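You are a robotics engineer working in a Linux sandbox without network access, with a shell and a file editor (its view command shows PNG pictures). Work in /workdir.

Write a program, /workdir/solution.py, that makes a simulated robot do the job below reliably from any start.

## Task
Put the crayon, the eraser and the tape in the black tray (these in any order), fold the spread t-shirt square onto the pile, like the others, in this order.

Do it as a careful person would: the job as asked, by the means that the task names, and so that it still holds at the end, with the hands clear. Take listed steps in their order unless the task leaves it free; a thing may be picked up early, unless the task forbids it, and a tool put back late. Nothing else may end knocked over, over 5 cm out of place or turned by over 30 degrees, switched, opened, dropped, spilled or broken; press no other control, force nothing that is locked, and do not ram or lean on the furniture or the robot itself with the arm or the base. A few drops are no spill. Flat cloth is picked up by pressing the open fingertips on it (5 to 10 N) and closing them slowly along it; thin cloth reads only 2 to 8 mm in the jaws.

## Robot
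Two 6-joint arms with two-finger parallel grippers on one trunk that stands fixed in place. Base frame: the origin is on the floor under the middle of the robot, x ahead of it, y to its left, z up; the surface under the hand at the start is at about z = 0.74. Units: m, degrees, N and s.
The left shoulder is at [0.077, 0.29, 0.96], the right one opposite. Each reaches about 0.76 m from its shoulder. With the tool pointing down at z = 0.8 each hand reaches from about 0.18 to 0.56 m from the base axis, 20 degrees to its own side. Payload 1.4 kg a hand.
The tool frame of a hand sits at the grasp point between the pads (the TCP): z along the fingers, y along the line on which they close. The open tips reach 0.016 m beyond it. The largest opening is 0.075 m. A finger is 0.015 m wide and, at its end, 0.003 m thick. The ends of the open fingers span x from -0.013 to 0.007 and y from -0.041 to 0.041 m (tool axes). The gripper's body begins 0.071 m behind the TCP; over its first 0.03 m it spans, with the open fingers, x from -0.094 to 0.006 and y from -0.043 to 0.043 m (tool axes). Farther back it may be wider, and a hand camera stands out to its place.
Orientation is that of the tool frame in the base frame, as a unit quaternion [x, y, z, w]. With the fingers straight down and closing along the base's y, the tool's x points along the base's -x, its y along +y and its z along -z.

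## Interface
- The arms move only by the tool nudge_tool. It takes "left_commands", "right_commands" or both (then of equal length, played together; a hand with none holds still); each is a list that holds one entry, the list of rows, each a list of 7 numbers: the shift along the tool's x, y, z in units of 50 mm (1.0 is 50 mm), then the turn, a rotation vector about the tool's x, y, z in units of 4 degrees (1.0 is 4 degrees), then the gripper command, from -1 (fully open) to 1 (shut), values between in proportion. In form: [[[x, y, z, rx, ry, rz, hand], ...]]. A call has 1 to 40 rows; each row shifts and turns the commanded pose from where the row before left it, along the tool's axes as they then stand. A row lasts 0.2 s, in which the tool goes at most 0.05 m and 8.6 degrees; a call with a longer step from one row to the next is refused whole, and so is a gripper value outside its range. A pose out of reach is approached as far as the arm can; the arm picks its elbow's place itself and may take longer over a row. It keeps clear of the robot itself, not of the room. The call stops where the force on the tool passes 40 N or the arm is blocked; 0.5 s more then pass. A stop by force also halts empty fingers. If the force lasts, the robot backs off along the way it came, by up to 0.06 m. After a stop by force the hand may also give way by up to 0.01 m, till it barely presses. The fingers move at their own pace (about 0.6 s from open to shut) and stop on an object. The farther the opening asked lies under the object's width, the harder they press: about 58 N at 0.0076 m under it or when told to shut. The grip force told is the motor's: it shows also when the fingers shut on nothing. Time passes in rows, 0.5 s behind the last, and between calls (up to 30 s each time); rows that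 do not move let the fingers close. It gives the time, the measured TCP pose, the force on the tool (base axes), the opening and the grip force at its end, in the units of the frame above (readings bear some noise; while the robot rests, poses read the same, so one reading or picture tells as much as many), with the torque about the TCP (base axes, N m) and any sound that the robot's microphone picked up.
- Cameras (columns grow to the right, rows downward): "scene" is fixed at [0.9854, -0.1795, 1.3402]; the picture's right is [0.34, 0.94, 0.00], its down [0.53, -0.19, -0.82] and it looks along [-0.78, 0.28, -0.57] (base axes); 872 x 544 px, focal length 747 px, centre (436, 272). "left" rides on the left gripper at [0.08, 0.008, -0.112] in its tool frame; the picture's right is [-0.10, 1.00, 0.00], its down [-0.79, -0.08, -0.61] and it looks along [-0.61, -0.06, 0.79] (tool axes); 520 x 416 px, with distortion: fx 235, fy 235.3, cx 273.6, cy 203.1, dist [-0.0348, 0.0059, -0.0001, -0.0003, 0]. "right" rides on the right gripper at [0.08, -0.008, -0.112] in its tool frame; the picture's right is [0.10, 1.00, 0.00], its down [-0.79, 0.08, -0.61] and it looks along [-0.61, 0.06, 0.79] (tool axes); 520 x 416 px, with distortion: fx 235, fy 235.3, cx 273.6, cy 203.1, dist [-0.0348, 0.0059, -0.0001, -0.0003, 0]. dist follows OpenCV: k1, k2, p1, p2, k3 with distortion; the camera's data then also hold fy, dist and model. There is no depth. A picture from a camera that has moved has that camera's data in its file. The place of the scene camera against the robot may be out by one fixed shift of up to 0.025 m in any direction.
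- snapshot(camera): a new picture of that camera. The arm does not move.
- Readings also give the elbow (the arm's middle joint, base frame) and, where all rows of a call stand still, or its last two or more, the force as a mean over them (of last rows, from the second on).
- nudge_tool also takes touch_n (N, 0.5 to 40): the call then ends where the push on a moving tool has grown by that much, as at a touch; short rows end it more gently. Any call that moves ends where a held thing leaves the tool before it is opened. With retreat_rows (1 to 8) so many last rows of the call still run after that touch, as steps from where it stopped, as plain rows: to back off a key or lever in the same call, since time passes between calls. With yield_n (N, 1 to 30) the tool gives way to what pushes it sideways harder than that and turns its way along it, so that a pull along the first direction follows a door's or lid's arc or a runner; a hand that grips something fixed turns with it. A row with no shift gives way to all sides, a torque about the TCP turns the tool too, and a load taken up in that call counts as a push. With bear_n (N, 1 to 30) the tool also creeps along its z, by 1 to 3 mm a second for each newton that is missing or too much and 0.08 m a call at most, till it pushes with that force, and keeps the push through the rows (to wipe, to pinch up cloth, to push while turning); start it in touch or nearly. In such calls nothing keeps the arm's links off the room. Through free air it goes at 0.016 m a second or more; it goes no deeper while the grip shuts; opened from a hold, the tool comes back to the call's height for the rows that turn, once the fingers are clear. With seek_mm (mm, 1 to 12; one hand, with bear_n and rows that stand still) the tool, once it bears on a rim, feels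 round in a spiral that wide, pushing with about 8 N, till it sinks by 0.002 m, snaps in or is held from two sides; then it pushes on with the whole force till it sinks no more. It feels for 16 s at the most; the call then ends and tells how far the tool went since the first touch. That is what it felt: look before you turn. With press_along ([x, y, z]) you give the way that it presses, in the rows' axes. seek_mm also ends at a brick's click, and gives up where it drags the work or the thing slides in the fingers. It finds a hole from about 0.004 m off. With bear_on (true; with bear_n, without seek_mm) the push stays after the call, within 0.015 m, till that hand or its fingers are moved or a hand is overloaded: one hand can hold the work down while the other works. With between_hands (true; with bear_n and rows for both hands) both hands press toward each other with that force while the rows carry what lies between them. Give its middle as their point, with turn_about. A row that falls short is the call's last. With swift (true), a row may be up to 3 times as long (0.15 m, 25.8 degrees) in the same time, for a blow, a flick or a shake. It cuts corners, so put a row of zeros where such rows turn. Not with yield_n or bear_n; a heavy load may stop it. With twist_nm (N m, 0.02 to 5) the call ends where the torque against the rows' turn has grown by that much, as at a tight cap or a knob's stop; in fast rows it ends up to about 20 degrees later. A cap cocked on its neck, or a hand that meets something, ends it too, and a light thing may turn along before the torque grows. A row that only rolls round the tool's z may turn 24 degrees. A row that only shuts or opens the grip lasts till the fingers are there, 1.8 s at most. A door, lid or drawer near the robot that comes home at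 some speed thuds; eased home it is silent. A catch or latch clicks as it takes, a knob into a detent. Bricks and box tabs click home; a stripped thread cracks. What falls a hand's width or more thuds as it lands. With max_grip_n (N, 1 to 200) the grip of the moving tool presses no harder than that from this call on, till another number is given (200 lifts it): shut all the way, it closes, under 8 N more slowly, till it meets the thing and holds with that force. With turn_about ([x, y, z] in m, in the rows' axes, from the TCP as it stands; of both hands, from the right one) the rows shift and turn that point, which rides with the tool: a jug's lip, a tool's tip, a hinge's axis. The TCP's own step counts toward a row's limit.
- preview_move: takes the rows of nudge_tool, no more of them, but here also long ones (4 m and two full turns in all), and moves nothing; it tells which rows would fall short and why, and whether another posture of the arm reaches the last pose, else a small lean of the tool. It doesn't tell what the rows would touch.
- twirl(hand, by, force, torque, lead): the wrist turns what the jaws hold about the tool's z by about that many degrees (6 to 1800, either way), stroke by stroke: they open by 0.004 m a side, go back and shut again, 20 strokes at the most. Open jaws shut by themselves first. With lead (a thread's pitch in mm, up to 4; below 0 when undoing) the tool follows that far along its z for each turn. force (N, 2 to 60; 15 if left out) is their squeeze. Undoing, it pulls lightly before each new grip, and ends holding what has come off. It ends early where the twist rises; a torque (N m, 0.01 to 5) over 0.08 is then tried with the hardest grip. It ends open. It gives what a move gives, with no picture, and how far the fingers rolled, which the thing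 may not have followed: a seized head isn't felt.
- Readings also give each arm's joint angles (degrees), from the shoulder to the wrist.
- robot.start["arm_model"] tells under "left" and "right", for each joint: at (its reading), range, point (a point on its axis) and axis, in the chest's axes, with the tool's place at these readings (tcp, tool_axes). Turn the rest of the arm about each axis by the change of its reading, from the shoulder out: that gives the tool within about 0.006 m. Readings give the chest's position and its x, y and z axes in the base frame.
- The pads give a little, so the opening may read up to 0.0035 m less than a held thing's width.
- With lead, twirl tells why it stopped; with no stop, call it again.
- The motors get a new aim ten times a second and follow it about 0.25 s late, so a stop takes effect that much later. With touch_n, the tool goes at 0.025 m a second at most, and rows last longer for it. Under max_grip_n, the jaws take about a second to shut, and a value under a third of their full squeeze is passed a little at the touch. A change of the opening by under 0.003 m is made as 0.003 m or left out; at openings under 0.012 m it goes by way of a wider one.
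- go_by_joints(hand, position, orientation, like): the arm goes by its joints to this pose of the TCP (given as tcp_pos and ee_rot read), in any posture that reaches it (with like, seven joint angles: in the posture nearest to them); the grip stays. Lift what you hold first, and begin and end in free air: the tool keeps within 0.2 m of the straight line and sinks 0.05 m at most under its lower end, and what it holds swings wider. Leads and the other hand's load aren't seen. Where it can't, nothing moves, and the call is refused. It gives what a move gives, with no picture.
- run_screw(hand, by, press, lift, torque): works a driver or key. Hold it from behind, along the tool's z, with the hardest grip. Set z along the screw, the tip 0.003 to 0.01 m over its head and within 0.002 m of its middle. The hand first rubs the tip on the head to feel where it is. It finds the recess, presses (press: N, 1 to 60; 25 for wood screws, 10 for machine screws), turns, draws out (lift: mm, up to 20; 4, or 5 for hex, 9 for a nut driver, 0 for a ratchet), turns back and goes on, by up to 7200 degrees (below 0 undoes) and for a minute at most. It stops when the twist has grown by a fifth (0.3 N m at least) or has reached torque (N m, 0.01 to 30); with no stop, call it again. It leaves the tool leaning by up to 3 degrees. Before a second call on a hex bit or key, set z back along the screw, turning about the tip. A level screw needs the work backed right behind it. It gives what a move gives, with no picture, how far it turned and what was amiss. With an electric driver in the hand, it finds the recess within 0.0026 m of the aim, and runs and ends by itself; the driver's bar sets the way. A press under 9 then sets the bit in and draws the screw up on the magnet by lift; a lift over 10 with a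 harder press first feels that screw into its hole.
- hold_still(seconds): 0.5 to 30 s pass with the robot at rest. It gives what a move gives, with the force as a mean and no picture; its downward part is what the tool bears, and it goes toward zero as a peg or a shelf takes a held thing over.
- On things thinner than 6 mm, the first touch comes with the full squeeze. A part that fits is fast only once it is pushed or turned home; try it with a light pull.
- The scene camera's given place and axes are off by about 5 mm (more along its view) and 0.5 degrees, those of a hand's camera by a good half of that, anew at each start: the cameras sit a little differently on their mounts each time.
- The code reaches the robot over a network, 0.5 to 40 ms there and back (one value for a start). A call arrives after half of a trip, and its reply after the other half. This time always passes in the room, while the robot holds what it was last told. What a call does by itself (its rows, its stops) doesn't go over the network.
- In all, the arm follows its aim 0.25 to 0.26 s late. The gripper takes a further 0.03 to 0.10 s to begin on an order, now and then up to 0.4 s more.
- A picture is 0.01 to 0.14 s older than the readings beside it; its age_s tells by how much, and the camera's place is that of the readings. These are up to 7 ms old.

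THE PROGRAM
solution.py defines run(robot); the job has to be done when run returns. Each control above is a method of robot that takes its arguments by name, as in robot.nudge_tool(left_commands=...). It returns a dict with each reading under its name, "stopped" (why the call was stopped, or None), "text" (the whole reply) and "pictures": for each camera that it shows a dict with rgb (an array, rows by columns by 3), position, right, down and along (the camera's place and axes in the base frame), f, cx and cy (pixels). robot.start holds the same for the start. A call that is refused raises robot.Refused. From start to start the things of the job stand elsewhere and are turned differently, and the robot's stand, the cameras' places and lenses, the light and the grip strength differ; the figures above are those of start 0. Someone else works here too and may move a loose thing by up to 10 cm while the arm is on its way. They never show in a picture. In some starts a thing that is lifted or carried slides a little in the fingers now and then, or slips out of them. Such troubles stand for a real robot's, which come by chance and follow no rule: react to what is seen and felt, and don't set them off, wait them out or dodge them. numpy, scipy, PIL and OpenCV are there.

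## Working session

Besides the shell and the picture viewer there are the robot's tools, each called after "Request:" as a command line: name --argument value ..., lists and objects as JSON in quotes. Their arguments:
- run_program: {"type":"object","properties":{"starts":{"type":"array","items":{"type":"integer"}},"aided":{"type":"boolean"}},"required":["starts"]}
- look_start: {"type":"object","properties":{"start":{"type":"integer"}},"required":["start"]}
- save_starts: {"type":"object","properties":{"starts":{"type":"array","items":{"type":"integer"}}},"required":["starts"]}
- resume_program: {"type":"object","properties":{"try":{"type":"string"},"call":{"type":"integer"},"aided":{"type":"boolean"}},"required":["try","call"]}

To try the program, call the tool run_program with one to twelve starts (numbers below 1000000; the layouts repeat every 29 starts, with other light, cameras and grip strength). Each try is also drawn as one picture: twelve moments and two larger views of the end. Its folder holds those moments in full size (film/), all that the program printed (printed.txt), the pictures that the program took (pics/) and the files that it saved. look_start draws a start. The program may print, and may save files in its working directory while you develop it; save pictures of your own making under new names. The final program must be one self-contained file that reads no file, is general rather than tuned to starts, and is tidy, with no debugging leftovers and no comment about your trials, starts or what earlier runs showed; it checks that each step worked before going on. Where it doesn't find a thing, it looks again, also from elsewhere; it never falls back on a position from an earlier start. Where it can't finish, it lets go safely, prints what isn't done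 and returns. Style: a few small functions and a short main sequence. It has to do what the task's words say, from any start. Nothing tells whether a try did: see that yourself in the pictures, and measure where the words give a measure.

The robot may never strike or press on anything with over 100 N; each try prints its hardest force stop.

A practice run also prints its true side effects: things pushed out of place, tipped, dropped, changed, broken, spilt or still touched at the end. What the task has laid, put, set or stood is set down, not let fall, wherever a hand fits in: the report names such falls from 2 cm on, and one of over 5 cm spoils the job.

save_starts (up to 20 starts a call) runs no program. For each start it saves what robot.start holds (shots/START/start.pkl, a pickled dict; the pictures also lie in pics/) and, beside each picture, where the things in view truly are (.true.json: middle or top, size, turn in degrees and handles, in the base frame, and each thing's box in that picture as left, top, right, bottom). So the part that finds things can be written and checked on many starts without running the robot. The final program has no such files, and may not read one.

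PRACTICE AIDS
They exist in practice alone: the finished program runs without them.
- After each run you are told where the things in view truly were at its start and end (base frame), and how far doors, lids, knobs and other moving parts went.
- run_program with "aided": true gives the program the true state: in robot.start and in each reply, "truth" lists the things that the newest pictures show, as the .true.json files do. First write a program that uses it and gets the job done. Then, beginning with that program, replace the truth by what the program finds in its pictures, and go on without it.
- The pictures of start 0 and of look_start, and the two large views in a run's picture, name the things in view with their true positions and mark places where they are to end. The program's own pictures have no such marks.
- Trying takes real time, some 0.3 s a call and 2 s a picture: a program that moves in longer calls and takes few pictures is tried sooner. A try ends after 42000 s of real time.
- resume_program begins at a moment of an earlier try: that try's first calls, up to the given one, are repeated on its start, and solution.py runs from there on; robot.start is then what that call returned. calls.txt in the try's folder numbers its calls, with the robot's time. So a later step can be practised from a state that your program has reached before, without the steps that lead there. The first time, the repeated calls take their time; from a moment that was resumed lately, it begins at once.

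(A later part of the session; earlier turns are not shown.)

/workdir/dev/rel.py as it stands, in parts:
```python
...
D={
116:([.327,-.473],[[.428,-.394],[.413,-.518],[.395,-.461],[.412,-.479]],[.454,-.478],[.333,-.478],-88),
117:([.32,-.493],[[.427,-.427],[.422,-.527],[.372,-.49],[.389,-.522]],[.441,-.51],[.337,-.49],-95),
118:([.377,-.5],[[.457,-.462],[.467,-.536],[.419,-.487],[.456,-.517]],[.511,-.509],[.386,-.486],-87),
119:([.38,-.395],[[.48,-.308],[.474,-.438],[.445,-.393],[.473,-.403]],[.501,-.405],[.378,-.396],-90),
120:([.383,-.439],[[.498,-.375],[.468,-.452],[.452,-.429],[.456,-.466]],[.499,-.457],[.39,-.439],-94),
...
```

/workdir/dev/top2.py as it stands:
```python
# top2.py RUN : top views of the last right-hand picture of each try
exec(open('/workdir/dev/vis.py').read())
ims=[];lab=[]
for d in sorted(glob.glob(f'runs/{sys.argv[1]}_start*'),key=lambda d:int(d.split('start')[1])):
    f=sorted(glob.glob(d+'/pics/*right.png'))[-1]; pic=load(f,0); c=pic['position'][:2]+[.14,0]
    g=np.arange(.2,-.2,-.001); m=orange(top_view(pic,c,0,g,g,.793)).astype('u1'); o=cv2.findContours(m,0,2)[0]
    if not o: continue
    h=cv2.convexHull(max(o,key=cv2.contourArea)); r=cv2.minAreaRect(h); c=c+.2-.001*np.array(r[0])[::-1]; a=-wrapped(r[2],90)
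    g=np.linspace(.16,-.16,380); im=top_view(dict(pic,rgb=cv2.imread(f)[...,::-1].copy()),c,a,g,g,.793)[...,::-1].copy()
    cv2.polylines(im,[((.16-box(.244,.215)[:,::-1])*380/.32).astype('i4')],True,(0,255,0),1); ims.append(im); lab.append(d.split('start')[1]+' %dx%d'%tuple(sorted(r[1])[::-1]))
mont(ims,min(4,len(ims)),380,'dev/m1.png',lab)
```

View /workdir/dev/m1.png

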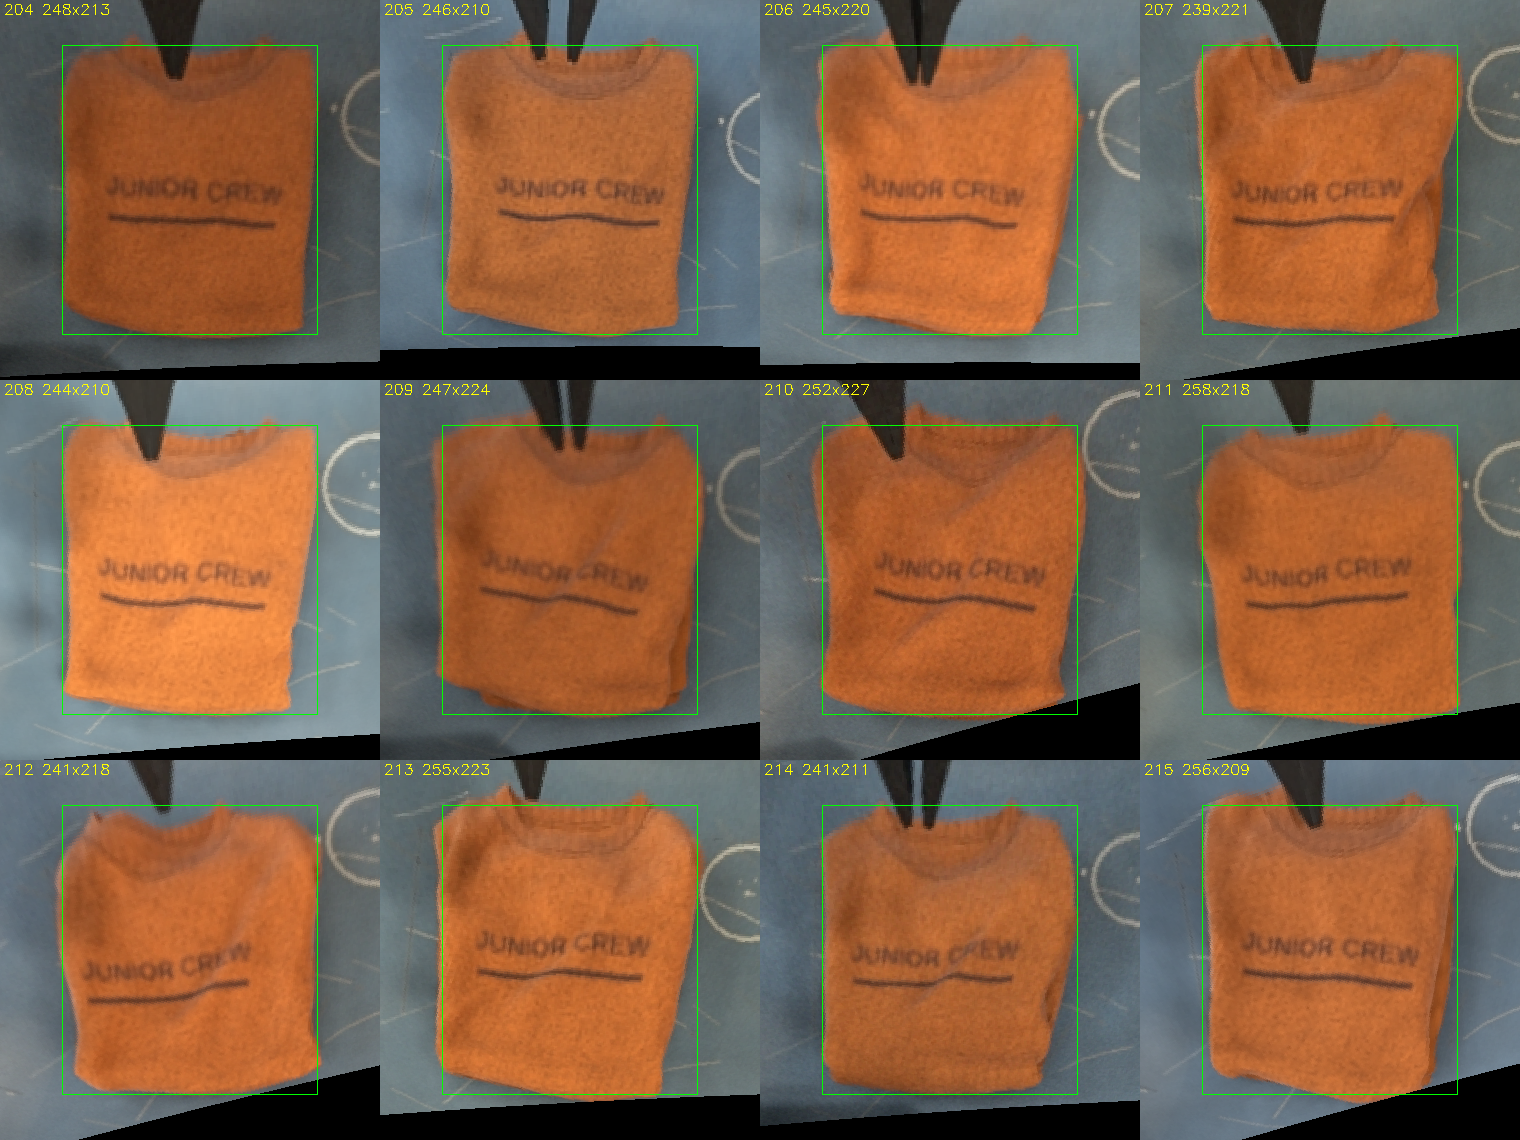

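Request:
run_program --starts '[216,217,218,219,220,221,222,223,224,225,226,227]'

```text
start 216: the program ran to its end; ended at 225 s after 169 calls; force stops 0; side effects: none; picture: runs/038_start216/film.png
truly, at the start (base frame, m): crayon middle [0.272, 0.054, 0.748], turned 82.0 degrees; black tray top [0.558, 0.191, 0.744], turned -87.0 degrees; eraser middle [0.425, 0.008, 0.748], turned -110.0 degrees; tape middle [0.441, 0.077, 0.749], turned -89.0 degrees; orange t-shirt middle [0.454, -0.22, 0.742], its own corners (two of the hem, then the upper outer ends) [[0.194, -0.038, 0.742], [0.194, -0.402, 0.743], [0.581, -0.495, 0.743], [0.581, 0.054, 0.743]], the middle of its top edge [0.678, -0.22, 0.742], 100% lying open; tray middle [0.558, 0.191, 0.754], turned -87.0 degrees
truly, at the end (base frame, m): crayon middle [0.586, 0.164, 0.752], turned -178.0 degrees; black tray top [0.558, 0.191, 0.744], turned -87.0 degrees; eraser middle [0.596, 0.205, 0.752], turned 3.0 degrees; tape middle [0.524, 0.196, 0.753], turned -59.0 degrees; orange t-shirt middle [0.305, -0.517, 0.797], its own corners (two of the hem, then the upper outer ends) [[0.415, -0.494, 0.788], [0.387, -0.554, 0.785], [0.345, -0.53, 0.802], [0.37, -0.576, 0.81]], the middle of its top edge [0.43, -0.533, 0.783], 26% lying open; folded orange t-shirt middle [0.334, -0.528, 0.771], turned -99.0 degrees; folded orange t-shirt middle [0.331, -0.536, 0.75], turned -100.0 degrees; tray middle [0.558, 0.191, 0.754], turned -87.0 degrees

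start 217: the program ran to its end; ended at 228 s after 165 calls; force stops 0; side effects: none; picture: runs/038_start217/film.png
truly, at the start (base frame, m): crayon middle [0.32, 0.197, 0.748], turned -114.0 degrees; black tray top [0.581, 0.304, 0.744], turned -93.0 degrees; eraser middle [0.433, 0.162, 0.748], turned -102.0 degrees; tape middle [0.493, 0.16, 0.749], turned -88.0 degrees; orange t-shirt middle [0.504, -0.12, 0.742], its own corners (two of the hem, then the upper outer ends) [[0.244, 0.062, 0.742], [0.244, -0.302, 0.743], [0.631, -0.395, 0.743], [0.631, 0.154, 0.743]], the middle of its top edge [0.728, -0.12, 0.742], 100% lying open; tray middle [0.581, 0.304, 0.754], turned -93.0 degrees
truly, at the end (base frame, m): crayon middle [0.616, 0.287, 0.752], turned 179.0 degrees; black tray top [0.584, 0.305, 0.744], turned -93.0 degrees; eraser middle [0.622, 0.321, 0.752], turned -1.0 degrees; tape middle [0.552, 0.317, 0.753], turned -79.0 degrees; orange t-shirt middle [0.366, -0.442, 0.794], its own corners (two of the hem, then the upper outer ends) [[0.476, -0.407, 0.789], [0.462, -0.523, 0.788], [0.426, -0.448, 0.788], [0.435, -0.469, 0.791]], the middle of its top edge [0.493, -0.453, 0.783], 29% lying open; folded orange t-shirt middle [0.383, -0.432, 0.771], turned -91.0 degrees; folded orange t-shirt middle [0.379, -0.435, 0.75], turned -92.0 degrees; tray middle [0.584, 0.305, 0.754], turned -93.0 degrees

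start 218: the program ran to its end; ended at 223 s after 166 calls; force stops 0; side effects: none; picture: runs/038_start218/film.png
truly, at the start (base frame, m): crayon middle [0.328, 0.24, 0.748], turned 160.0 degrees; black tray top [0.511, 0.328, 0.744], turned -69.0 degrees; eraser middle [0.334, 0.153, 0.748], turned -112.0 degrees; tape middle [0.432, 0.185, 0.749], turned -102.0 degrees; orange t-shirt middle [0.454, -0.07, 0.742], its own corners (two of the hem, then the upper outer ends) [[0.194, 0.112, 0.742], [0.194, -0.252, 0.743], [0.581, -0.345, 0.743], [0.581, 0.204, 0.743]], the middle of its top edge [0.678, -0.07, 0.742], 100% lying open; tray middle [0.511, 0.328, 0.754], turned -69.0 degrees; folded orange t-shirt middle [0.332, -0.386, 0.771], turned -89.0 degrees; folded orange t-shirt middle [0.329, -0.383, 0.75], turned -91.0 degrees
truly, at the end (base frame, m): crayon middle [0.546, 0.315, 0.752], turned -157.0 degrees; black tray top [0.511, 0.328, 0.744], turned -69.0 degrees; eraser middle [0.536, 0.356, 0.752], turned 22.0 degrees; tape middle [0.471, 0.322, 0.753], turned -63.0 degrees; orange t-shirt middle [0.318, -0.41, 0.796], its own corners (two of the hem, then the upper outer ends) [[0.403, -0.389, 0.794], [0.402, -0.478, 0.788], [0.382, -0.416, 0.787], [0.375, -0.481, 0.812]], the middle of its top edge [0.451, -0.413, 0.78], 27% lying open; folded orange t-shirt middle [0.328, -0.402, 0.771], turned -92.0 degrees; folded orange t-shirt middle [0.324, -0.405, 0.75], turned -92.0 degrees; tray middle [0.511, 0.328, 0.754], turned -69.0 degrees

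start 219: the program ran to its end; ended at 251 s after 186 calls; force stops 0; side effects: none; picture: runs/038_start219/film.png
truly, at the start (base frame, m): crayon middle [0.29, 0.028, 0.748], turned 165.0 degrees; black tray top [0.58, 0.157, 0.744], turned -115.0 degrees; eraser middle [0.32, 0.114, 0.748], turned -61.0 degrees; tape middle [0.436, -0.004, 0.749], turned -85.0 degrees; orange t-shirt middle [0.504, -0.22, 0.742], its own corners (two of the hem, then the upper outer ends) [[0.244, -0.038, 0.742], [0.244, -0.402, 0.743], [0.631, -0.495, 0.743], [0.631, 0.054, 0.743]], the middle of its top edge [0.728, -0.22, 0.742], 100% lying open; tray middle [0.58, 0.157, 0.754], turned -115.0 degrees
truly, at the end (base frame, m): crayon middle [0.603, 0.131, 0.752], turned 157.0 degrees; black tray top [0.582, 0.156, 0.744], turned -115.0 degrees; eraser middle [0.616, 0.166, 0.752], turned -21.0 degrees; tape middle [0.559, 0.174, 0.753], turned -41.0 degrees; orange t-shirt middle [0.372, -0.522, 0.798], its own corners (two of the hem, then the upper outer ends) [[0.458, -0.495, 0.785], [0.446, -0.569, 0.786], [0.415, -0.524, 0.788], [0.461, -0.56, 0.783]], the middle of its top edge [0.5, -0.55, 0.78], 28% lying open; folded orange t-shirt middle [0.378, -0.535, 0.771], turned -93.0 degrees; folded orange t-shirt middle [0.375, -0.539, 0.75], turned -94.0 degrees; tray middle [0.582, 0.156, 0.754], turned -115.0 degrees

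start 220: the program ran to its end; ended at 229 s after 172 calls; force stops 0; side effects: none; picture: runs/038_start220/film.png
truly, at the start (base frame, m): crayon middle [0.288, -0.001, 0.748], turned 164.0 degrees; black tray top [0.336, 0.199, 0.744], turned -64.0 degrees; eraser middle [0.357, 0.074, 0.748], turned -67.0 degrees; tape middle [0.431, 0.011, 0.749], turned -83.0 degrees; orange t-shirt middle [0.454, -0.22, 0.742], its own corners (two of the hem, then the upper outer ends) [[0.194, -0.038, 0.742], [0.194, -0.402, 0.743], [0.581, -0.495, 0.743], [0.581, 0.054, 0.743]], the middle of its top edge [0.678, -0.22, 0.742], 100% lying open; tray middle [0.336, 0.199, 0.754], turned -64.0 degrees; folded orange t-shirt middle [0.332, -0.536, 0.771], turned -89.0 degrees; folded orange t-shirt middle [0.329, -0.533, 0.75], turned -91.0 degrees
truly, at the end (base frame, m): crayon middle [0.365, 0.188, 0.752], turned -156.0 degrees; black tray top [0.336, 0.199, 0.744], turned -64.0 degrees; eraser middle [0.354, 0.233, 0.752], turned 28.0 degrees; tape middle [0.293, 0.191, 0.753], turned -42.0 degrees; orange t-shirt middle [0.301, -0.547, 0.796], its own corners (two of the hem, then the upper outer ends) [[0.404, -0.501, 0.783], [0.383, -0.613, 0.789], [0.368, -0.525, 0.787], [0.359, -0.611, 0.802]], the middle of its top edge [0.429, -0.583, 0.783], 29% lying open; folded orange t-shirt middle [0.322, -0.543, 0.771], turned -104.0 degrees; tray middle [0.336, 0.199, 0.754], turned -64.0 degrees; folded orange t-shirt middle [0.317, -0.55, 0.75], turned -105.0 degrees

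start 221: the program ran to its end; ended at 280 s after 221 calls; force stops 0; side effects: none; picture: runs/038_start221/film.png
truly, at the start (base frame, m): crayon middle [0.716, 0.148, 0.748], turned -14.0 degrees; black tray top [0.516, 0.253, 0.744], turned -113.0 degrees; eraser middle [0.419, 0.084, 0.748], turned -135.0 degrees; tape middle [0.527, 0.08, 0.749], turned -84.0 degrees; orange t-shirt middle [0.554, -0.17, 0.742], its own corners (two of the hem, then the upper outer ends) [[0.294, 0.012, 0.742], [0.294, -0.352, 0.743], [0.681, -0.445, 0.743], [0.681, 0.104, 0.743]], the middle of its top edge [0.778, -0.17, 0.742], 100% lying open; tray middle [0.516, 0.253, 0.754], turned -113.0 degrees; folded orange t-shirt middle [0.432, -0.486, 0.771], turned -89.0 degrees; folded orange t-shirt middle [0.429, -0.483, 0.75], turned -91.0 degrees
truly, at the end (base frame, m): crayon middle [0.537, 0.225, 0.752], turned -22.0 degrees; black tray top [0.517, 0.256, 0.744], turned -113.0 degrees; eraser middle [0.56, 0.257, 0.752], turned 155.0 degrees; tape middle [0.488, 0.273, 0.753], turned -72.0 degrees; orange t-shirt middle [0.433, -0.488, 0.795], its own corners (two of the hem, then the upper outer ends) [[0.523, -0.463, 0.79], [0.493, -0.564, 0.787], [0.49, -0.503, 0.786], [0.537, -0.497, 0.782]], the middle of its top edge [0.566, -0.51, 0.764], 31% lying open; folded orange t-shirt middle [0.432, -0.49, 0.771], turned -92.0 degrees; folded orange t-shirt middle [0.428, -0.493, 0.75], turned -93.0 degrees; tray middle [0.517, 0.256, 0.754], turned -113.0 degrees

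start 222: the program ran to its end; ended at 223 s after 166 calls; force stops 0; side effects: none; picture: runs/038_start222/film.png
truly, at the start (base frame, m): crayon middle [0.331, 0.155, 0.748], turned 166.0 degrees; black tray top [0.623, 0.246, 0.744], turned -93.0 degrees; eraser middle [0.418, 0.144, 0.748], turned -91.0 degrees; tape middle [0.485, 0.173, 0.749], turned -95.0 degrees; orange t-shirt middle [0.504, -0.12, 0.742], its own corners (two of the hem, then the upper outer ends) [[0.244, 0.062, 0.742], [0.244, -0.302, 0.743], [0.631, -0.395, 0.743], [0.631, 0.154, 0.743]], the middle of its top edge [0.728, -0.12, 0.742], 100% lying open
truly, at the end (base frame, m): crayon middle [0.646, 0.219, 0.752], turned 176.0 degrees; black tray top [0.623, 0.246, 0.744], turned -93.0 degrees; eraser middle [0.66, 0.261, 0.752], turned -4.0 degrees; tape middle [0.584, 0.255, 0.753], turned -79.0 degrees; orange t-shirt middle [0.359, -0.441, 0.796], its own corners (two of the hem, then the upper outer ends) [[0.451, -0.379, 0.783], [0.457, -0.496, 0.793], [0.416, -0.446, 0.79], [0.438, -0.442, 0.796]], the middle of its top edge [0.485, -0.438, 0.783], 28% lying open; folded orange t-shirt middle [0.374, -0.438, 0.771], turned -88.0 degrees; folded orange t-shirt middle [0.377, -0.433, 0.75], turned -88.0 degrees; tray middle [0.623, 0.246, 0.754], turned -93.0 degrees

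start 223: the program ran to its end; ended at 234 s after 177 calls; force stops 0; side effects: none; picture: runs/038_start223/film.png
truly, at the start (base frame, m): crayon middle [0.274, 0.14, 0.748], turned 82.0 degrees; black tray top [0.513, 0.259, 0.744], turned -111.0 degrees; eraser middle [0.347, 0.131, 0.748], turned -61.0 degrees; tape middle [0.259, 0.25, 0.749], turned 102.0 degrees; orange t-shirt middle [0.454, -0.12, 0.742], its own corners (two of the hem, then the upper outer ends) [[0.194, 0.062, 0.742], [0.194, -0.302, 0.743], [0.581, -0.395, 0.743], [0.581, 0.154, 0.743]], the middle of its top edge [0.678, -0.12, 0.742], 100% lying open; tray middle [0.513, 0.259, 0.754], turned -111.0 degrees; folded orange t-shirt middle [0.332, -0.436, 0.771], turned -89.0 degrees; folded orange t-shirt middle [0.329, -0.433, 0.75], turned -91.0 degrees
truly, at the end (base frame, m): crayon middle [0.536, 0.23, 0.752], turned 159.0 degrees; black tray top [0.512, 0.259, 0.744], turned -111.0 degrees; eraser middle [0.554, 0.265, 0.752], turned -21.0 degrees; tape middle [0.484, 0.282, 0.753], turned 100.0 degrees; orange t-shirt middle [0.321, -0.425, 0.798], its own corners (two of the hem, then the upper outer ends) [[0.42, -0.421, 0.79], [0.416, -0.452, 0.785], [0.369, -0.42, 0.787], [0.384, -0.474, 0.811]], the middle of its top edge [0.44, -0.421, 0.783], 25% lying open; folded orange t-shirt middle [0.337, -0.426, 0.771], turned -91.0 degrees; folded orange t-shirt middle [0.335, -0.427, 0.75], turned -92.0 degrees; tray middle [0.512, 0.259, 0.754], turned -111.0 degrees

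start 224: the program ran to its end; ended at 219 s after 166 calls; force stops 0; side effects: none; picture: runs/038_start224/film.png
truly, at the start (base frame, m): crayon middle [0.324, 0.064, 0.748], turned -131.0 degrees; black tray top [0.504, 0.219, 0.744], turned -83.0 degrees; eraser middle [0.409, 0.111, 0.748], turned -121.0 degrees; tape middle [0.485, 0.105, 0.749], turned -97.0 degrees; orange t-shirt middle [0.504, -0.17, 0.742], its own corners (two of the hem, then the upper outer ends) [[0.244, 0.012, 0.742], [0.244, -0.352, 0.743], [0.631, -0.445, 0.743], [0.631, 0.104, 0.743]], the middle of its top edge [0.728, -0.17, 0.742], 100% lying open; tray middle [0.504, 0.219, 0.754], turned -83.0 degrees
truly, at the end (base frame, m): crayon middle [0.533, 0.192, 0.752], turned -173.0 degrees; black tray top [0.503, 0.219, 0.744], turned -83.0 degrees; eraser middle [0.54, 0.241, 0.752], turned -169.0 degrees; tape middle [0.468, 0.224, 0.753], turned -60.0 degrees; orange t-shirt middle [0.367, -0.478, 0.798], its own corners (two of the hem, then the upper outer ends) [[0.474, -0.428, 0.79], [0.465, -0.535, 0.792], [0.411, -0.495, 0.788], [0.438, -0.503, 0.805]], the middle of its top edge [0.492, -0.477, 0.783], 29% lying open; folded orange t-shirt middle [0.392, -0.479, 0.771], turned -93.0 degrees; folded orange t-shirt middle [0.387, -0.484, 0.75], turned -95.0 degrees; tray middle [0.503, 0.219, 0.754], turned -83.0 degrees

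start 225: the program ran to its end; ended at 226 s after 166 calls; force stops 0; side effects: none; picture: runs/038_start225/film.png
truly, at the start (base frame, m): crayon middle [0.344, 0.019, 0.748], turned 147.0 degrees; black tray top [0.385, 0.151, 0.744], turned -99.0 degrees; eraser middle [0.454, 0.028, 0.748], turned -112.0 degrees; tape middle [0.486, -0.043, 0.749], turned -93.0 degrees; orange t-shirt middle [0.504, -0.27, 0.742], its own corners (two of the hem, then the upper outer ends) [[0.244, -0.088, 0.742], [0.244, -0.452, 0.743], [0.631, -0.545, 0.743], [0.631, 0.004, 0.743]], the middle of its top edge [0.728, -0.27, 0.742], 100% lying open; tray middle [0.385, 0.151, 0.754], turned -99.0 degrees; folded orange t-shirt middle [0.382, -0.586, 0.771], turned -89.0 degrees; folded orange t-shirt middle [0.379, -0.583, 0.75], turned -91.0 degrees
truly, at the end (base frame, m): crayon middle [0.412, 0.121, 0.752], turned 172.0 degrees; black tray top [0.385, 0.146, 0.744], turned -98.0 degrees; eraser middle [0.426, 0.162, 0.752], turned -6.0 degrees; tape middle [0.344, 0.161, 0.753], turned -66.0 degrees; orange t-shirt middle [0.35, -0.576, 0.8], its own corners (two of the hem, then the upper outer ends) [[0.459, -0.557, 0.792], [0.425, -0.627, 0.787], [0.429, -0.603, 0.787], [0.412, -0.615, 0.808]], the middle of its top edge [0.477, -0.584, 0.783], 28% lying open; folded orange t-shirt middle [0.368, -0.578, 0.771], turned -97.0 degrees; tray middle [0.385, 0.146, 0.754], turned -98.0 degrees; folded orange t-shirt middle [0.369, -0.584, 0.75], turned -98.0 degrees

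start 226: the program ran to its end; ended at 223 s after 168 calls; force stops 0; side effects: none; picture: runs/038_start226/film.png
truly, at the start (base frame, m): crayon middle [0.446, 0.103, 0.748], turned -91.0 degrees; black tray top [0.525, 0.223, 0.744], turned -95.0 degrees; eraser middle [0.275, 0.036, 0.748], turned 0.0 degrees; tape middle [0.391, 0.107, 0.749], turned -72.0 degrees; orange t-shirt middle [0.454, -0.17, 0.742], its own corners (two of the hem, then the upper outer ends) [[0.194, 0.012, 0.742], [0.194, -0.352, 0.743], [0.581, -0.445, 0.743], [0.581, 0.104, 0.743]], the middle of its top edge [0.678, -0.17, 0.742], 100% lying open; tray middle [0.525, 0.223, 0.754], turned -95.0 degrees; folded orange t-shirt middle [0.332, -0.486, 0.771], turned -89.0 degrees; folded orange t-shirt middle [0.329, -0.483, 0.75], turned -91.0 degrees
truly, at the end (base frame, m): crayon middle [0.551, 0.195, 0.752], turned -7.0 degrees; black tray top [0.525, 0.223, 0.744], turned -95.0 degrees; eraser middle [0.566, 0.24, 0.752], turned -4.0 degrees; tape middle [0.494, 0.238, 0.753], turned -43.0 degrees; orange t-shirt middle [0.316, -0.492, 0.797], its own corners (two of the hem, then the upper outer ends) [[0.408, -0.442, 0.783], [0.392, -0.561, 0.79], [0.362, -0.489, 0.787], [0.409, -0.525, 0.788]], the middle of its top edge [0.456, -0.488, 0.777], 28% lying open; folded orange t-shirt middle [0.328, -0.488, 0.771], turned -90.0 degrees; folded orange t-shirt middle [0.328, -0.489, 0.75], turned -90.0 degrees; tray middle [0.525, 0.223, 0.754], turned -95.0 degrees

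start 227: the program ran to its end; ended at 237 s after 179 calls; force stops 0; side effects: none; picture: runs/038_start227/film.png
truly, at the start (base frame, m): crayon middle [0.291, 0.252, 0.748], turned 142.0 degrees; black tray top [0.517, 0.316, 0.744], turned -102.0 degrees; eraser middle [0.276, 0.175, 0.748], turned -73.0 degrees; tape middle [0.442, 0.195, 0.749], turned -66.0 degrees; orange t-shirt middle [0.454, -0.07, 0.742], its own corners (two of the hem, then the upper outer ends) [[0.194, 0.112, 0.742], [0.194, -0.252, 0.743], [0.581, -0.344, 0.743], [0.581, 0.204, 0.743]], the middle of its top edge [0.678, -0.07, 0.742], 100% lying open; tray middle [0.517, 0.316, 0.754], turned -102.0 degrees; folded orange t-shirt middle [0.333, -0.386, 0.771], turned -89.0 degrees; folded orange t-shirt middle [0.33, -0.382, 0.75], turned -91.0 degrees
truly, at the end (base frame, m): crayon middle [0.543, 0.292, 0.752], turned 167.0 degrees; black tray top [0.517, 0.316, 0.744], turned -102.0 degrees; eraser middle [0.556, 0.33, 0.752], turned -10.0 degrees; tape middle [0.483, 0.333, 0.753], turned -59.0 degrees; orange t-shirt middle [0.32, -0.384, 0.798], its own corners (two of the hem, then the upper outer ends) [[0.435, -0.337, 0.785], [0.416, -0.435, 0.791], [0.372, -0.391, 0.787], [0.382, -0.413, 0.814]], the middle of its top edge [0.438, -0.393, 0.783], 26% lying open; folded orange t-shirt middle [0.337, -0.382, 0.771], turned -90.0 degrees; folded orange t-shirt middle [0.333, -0.384, 0.75], turned -92.0 degrees; tray middle [0.517, 0.316, 0.754], turned -102.0 degrees
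```

```bash
cd /workdir; cat runs/038_start*/printed.txt; python3 dev/top2.py 038; cat >> dev/more.py <<'E'
D.update({
216:([.305,-.517],[[.415,-.494],[.387,-.554],[.345,-.53],[.37,-.576]],[.43,-.533],[.334,-.528],-99),
217:([.366,-.442],[[.476,-.407],[.462,-.523],[.426,-.448],[.435,-.469]],[.493,-.453],[.383,-.432],-91),
218:([.318,-.41],[[.403,-.389],[.402,-.478],[.382,-.416],[.375,-.481]],[.451,-.413],[.328,-.402],-92),
219:([.372,-.522],[[.458,-.495],[.446,-.569],[.415,-.524],[.461,-.56]],[.5,-.55],[.378,-.535],-93),
220:([.301,-.547],[[.404,-.501],[.383,-.613],[.368,-.525],[.359,-.611]],[.429,-.583],[.322,-.543],-104),
221:([.433,-.488],[[.523,-.463],[.493,-.564],[.49,-.503],[.537,-.497]],[.566,-.51],[.432,-.49],-92),
222:([.359,-.441],[[.451,-.379],[.457,-.496],[.416,-.446],[.438,-.442]],[.485,-.438],[.374,-.438],-88),
223:([.321,-.425],[[.42,-.421],[.416,-.452],[.369,-.42],[.384,-.474]],[.44,-.421],[.337,-.426],-91),
224:([.367,-.478],[[.474,-.428],[.465,-.535],[.411,-.495],[.438,-.503]],[.492,-.477],[.392,-.479],-93),
225:([.35,-.576],[[.459,-.557],[.425,-.627],[.429,-.603],[.412,-.615]],[.477,-.584],[.368,-.578],-97),
226:([.316,-.492],[[.408,-.442],[.392,-.561],[.362,-.489],[.409,-.525]],[.456,-.488],[.328,-.488],-90),
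227:([.32,-.384],[[.435,-.337],[.416,-.435],[.372,-.391],[.382,-.413]],[.438,-.393],[.337,-.382],-90),
})
E
python3 dev/rel.py "[(216,227)]"
```

```text
216 pile x 0.334 yaw  -9 mid [-30   6] neck [96 10] own [[75, 46], [56, -17], [11, 0], [43, -42]]
217 pile x 0.383 yaw  -1 mid [-17 -10] neck [110 -19] own [[93, 27], [81, -90], [43, -15], [53, -36]]
218 pile x 0.328 yaw  -2 mid [-10  -8] neck [123  -7] own [[75, 16], [77, -73], [54, -12], [50, -77]]
219 pile x 0.378 yaw  -3 mid [-7 13] neck [123  -9] own [[78, 44], [70, -30], [36, 13], [84, -21]]
220 pile x 0.322 yaw -14 mid [-19  -9] neck [113 -13] own [[69, 61], [76, -53], [40, 29], [52, -57]]
221 pile x 0.432 yaw  -2 mid [1 2] neck [135 -15] own [[90, 30], [64, -72], [58, -11], [105, -3]]
222 pile x 0.374 yaw   2 mid [-15  -2] neck [111  -4] own [[79, 56], [81, -61], [42, -9], [64, -6]]
223 pile x 0.337 yaw  -1 mid [-16   1] neck [103   7] own [[83, 6], [79, -25], [32, 7], [48, -47]]
224 pile x 0.392 yaw  -3 mid [-25   0] neck [100   7] own [[79, 55], [76, -52], [20, -15], [47, -22]]
225 pile x 0.368 yaw  -7 mid [-18   0] neck [109   7] own [[88, 32], [63, -42], [64, -17], [48, -31]]
226 pile x 0.328 yaw   0 mid [-12  -4] neck [128   0] own [[80, 46], [64, -73], [34, -1], [81, -37]]
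227 pile x 0.337 yaw   0 mid [-17  -2] neck [101 -11] own [[98, 45], [79, -53], [35, -9], [45, -31]]
mean [-15.  -1. 113.  -4.  82.  39.  72. -53.  39.  -3.  60. -34.] 
sd   [ 8.  6. 12. 10.  8. 16.  8. 21. 14. 13. 19. 20.]
```

View /workdir/dev/m1.png

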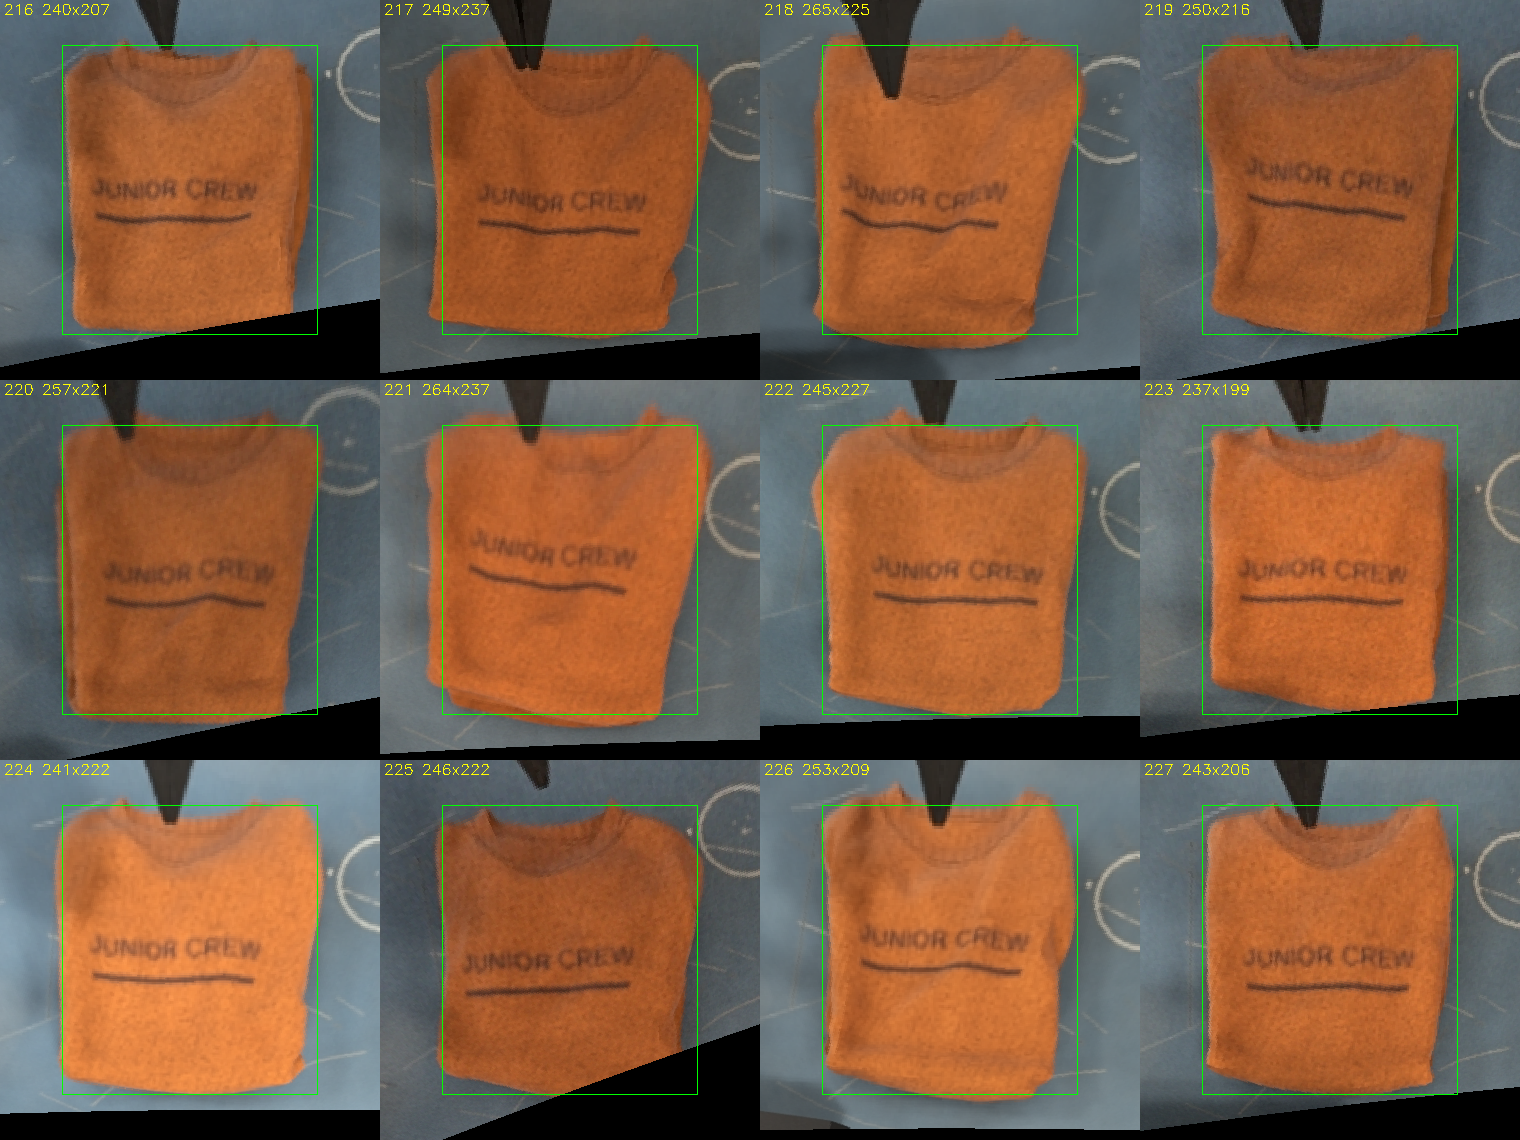

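```bash
cd /workdir && for r in $(ls runs | cut -d_ -f1 | sort -u | tail -20); do n=$(ls -d runs/${r}_* | wc -l); l=$(cat runs/${r}_*/log.txt 2>/dev/null | grep -c "TRUTH strip shirt"); m=$(cat runs/${r}_*/log.txt 2>/dev/null | grep -c "TRUTH laid shirt"); k=$(ls runs/${r}_*/log.txt 2>/dev/null| wc -l); echo "$r starts $n logs $k strip $l laid $m"; done; d=$(ls -d runs/023_* | head -1); grep -nE "TRUTH|measured|edge|survey" $d/log.txt | cut -c1-330
```

```text
019 starts 12 logs 12 strip 12 laid 9
020 starts 12 logs 12 strip 12 laid 12
021 starts 1 logs 1 strip 0 laid 0
022 starts 12 logs 12 strip 11 laid 11
023 starts 12 logs 12 strip 11 laid 11
024 starts 12 logs 0 strip 0 laid 0
025 starts 12 logs 0 strip 0 laid 0
026 starts 12 logs 0 strip 0 laid 0
027 starts 4 logs 4 strip 0 laid 0
028 starts 1 logs 0 strip 0 laid 0
029 starts 1 logs 1 strip 0 laid 0
030 starts 1 logs 1 strip 0 laid 0
031 starts 1 logs 1 strip 0 laid 0
032 starts 6 logs 6 strip 0 laid 0
033 starts 1 logs 1 strip 0 laid 0
034 starts 12 logs 0 strip 0 laid 0
035 starts 2 logs 2 strip 0 laid 0
036 starts 2 logs 2 strip 0 laid 0
037 starts 12 logs 0 strip 0 laid 0
038 starts 12 logs 0 strip 0 laid 0
65:   TRUTH end shirt {'corners': [[0.194, -0.352, 0.743], [0.581, -0.445, 0.743], [0.581, 0.104, 0.743], [0.194, 0.012, 0.742]], 'neck': [0.678, -0.17, 0.742], 'top_z': 0.747, 'own_corners': [[0.194, 0.012, 0.742], [0.194, -0.352, 0.743], [0.581, -0.445, 0.743], [0.581, 0.104, 0.743]]}
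66:   TRUTH end pile [0.332, -0.486, 0.771] -89.0
```

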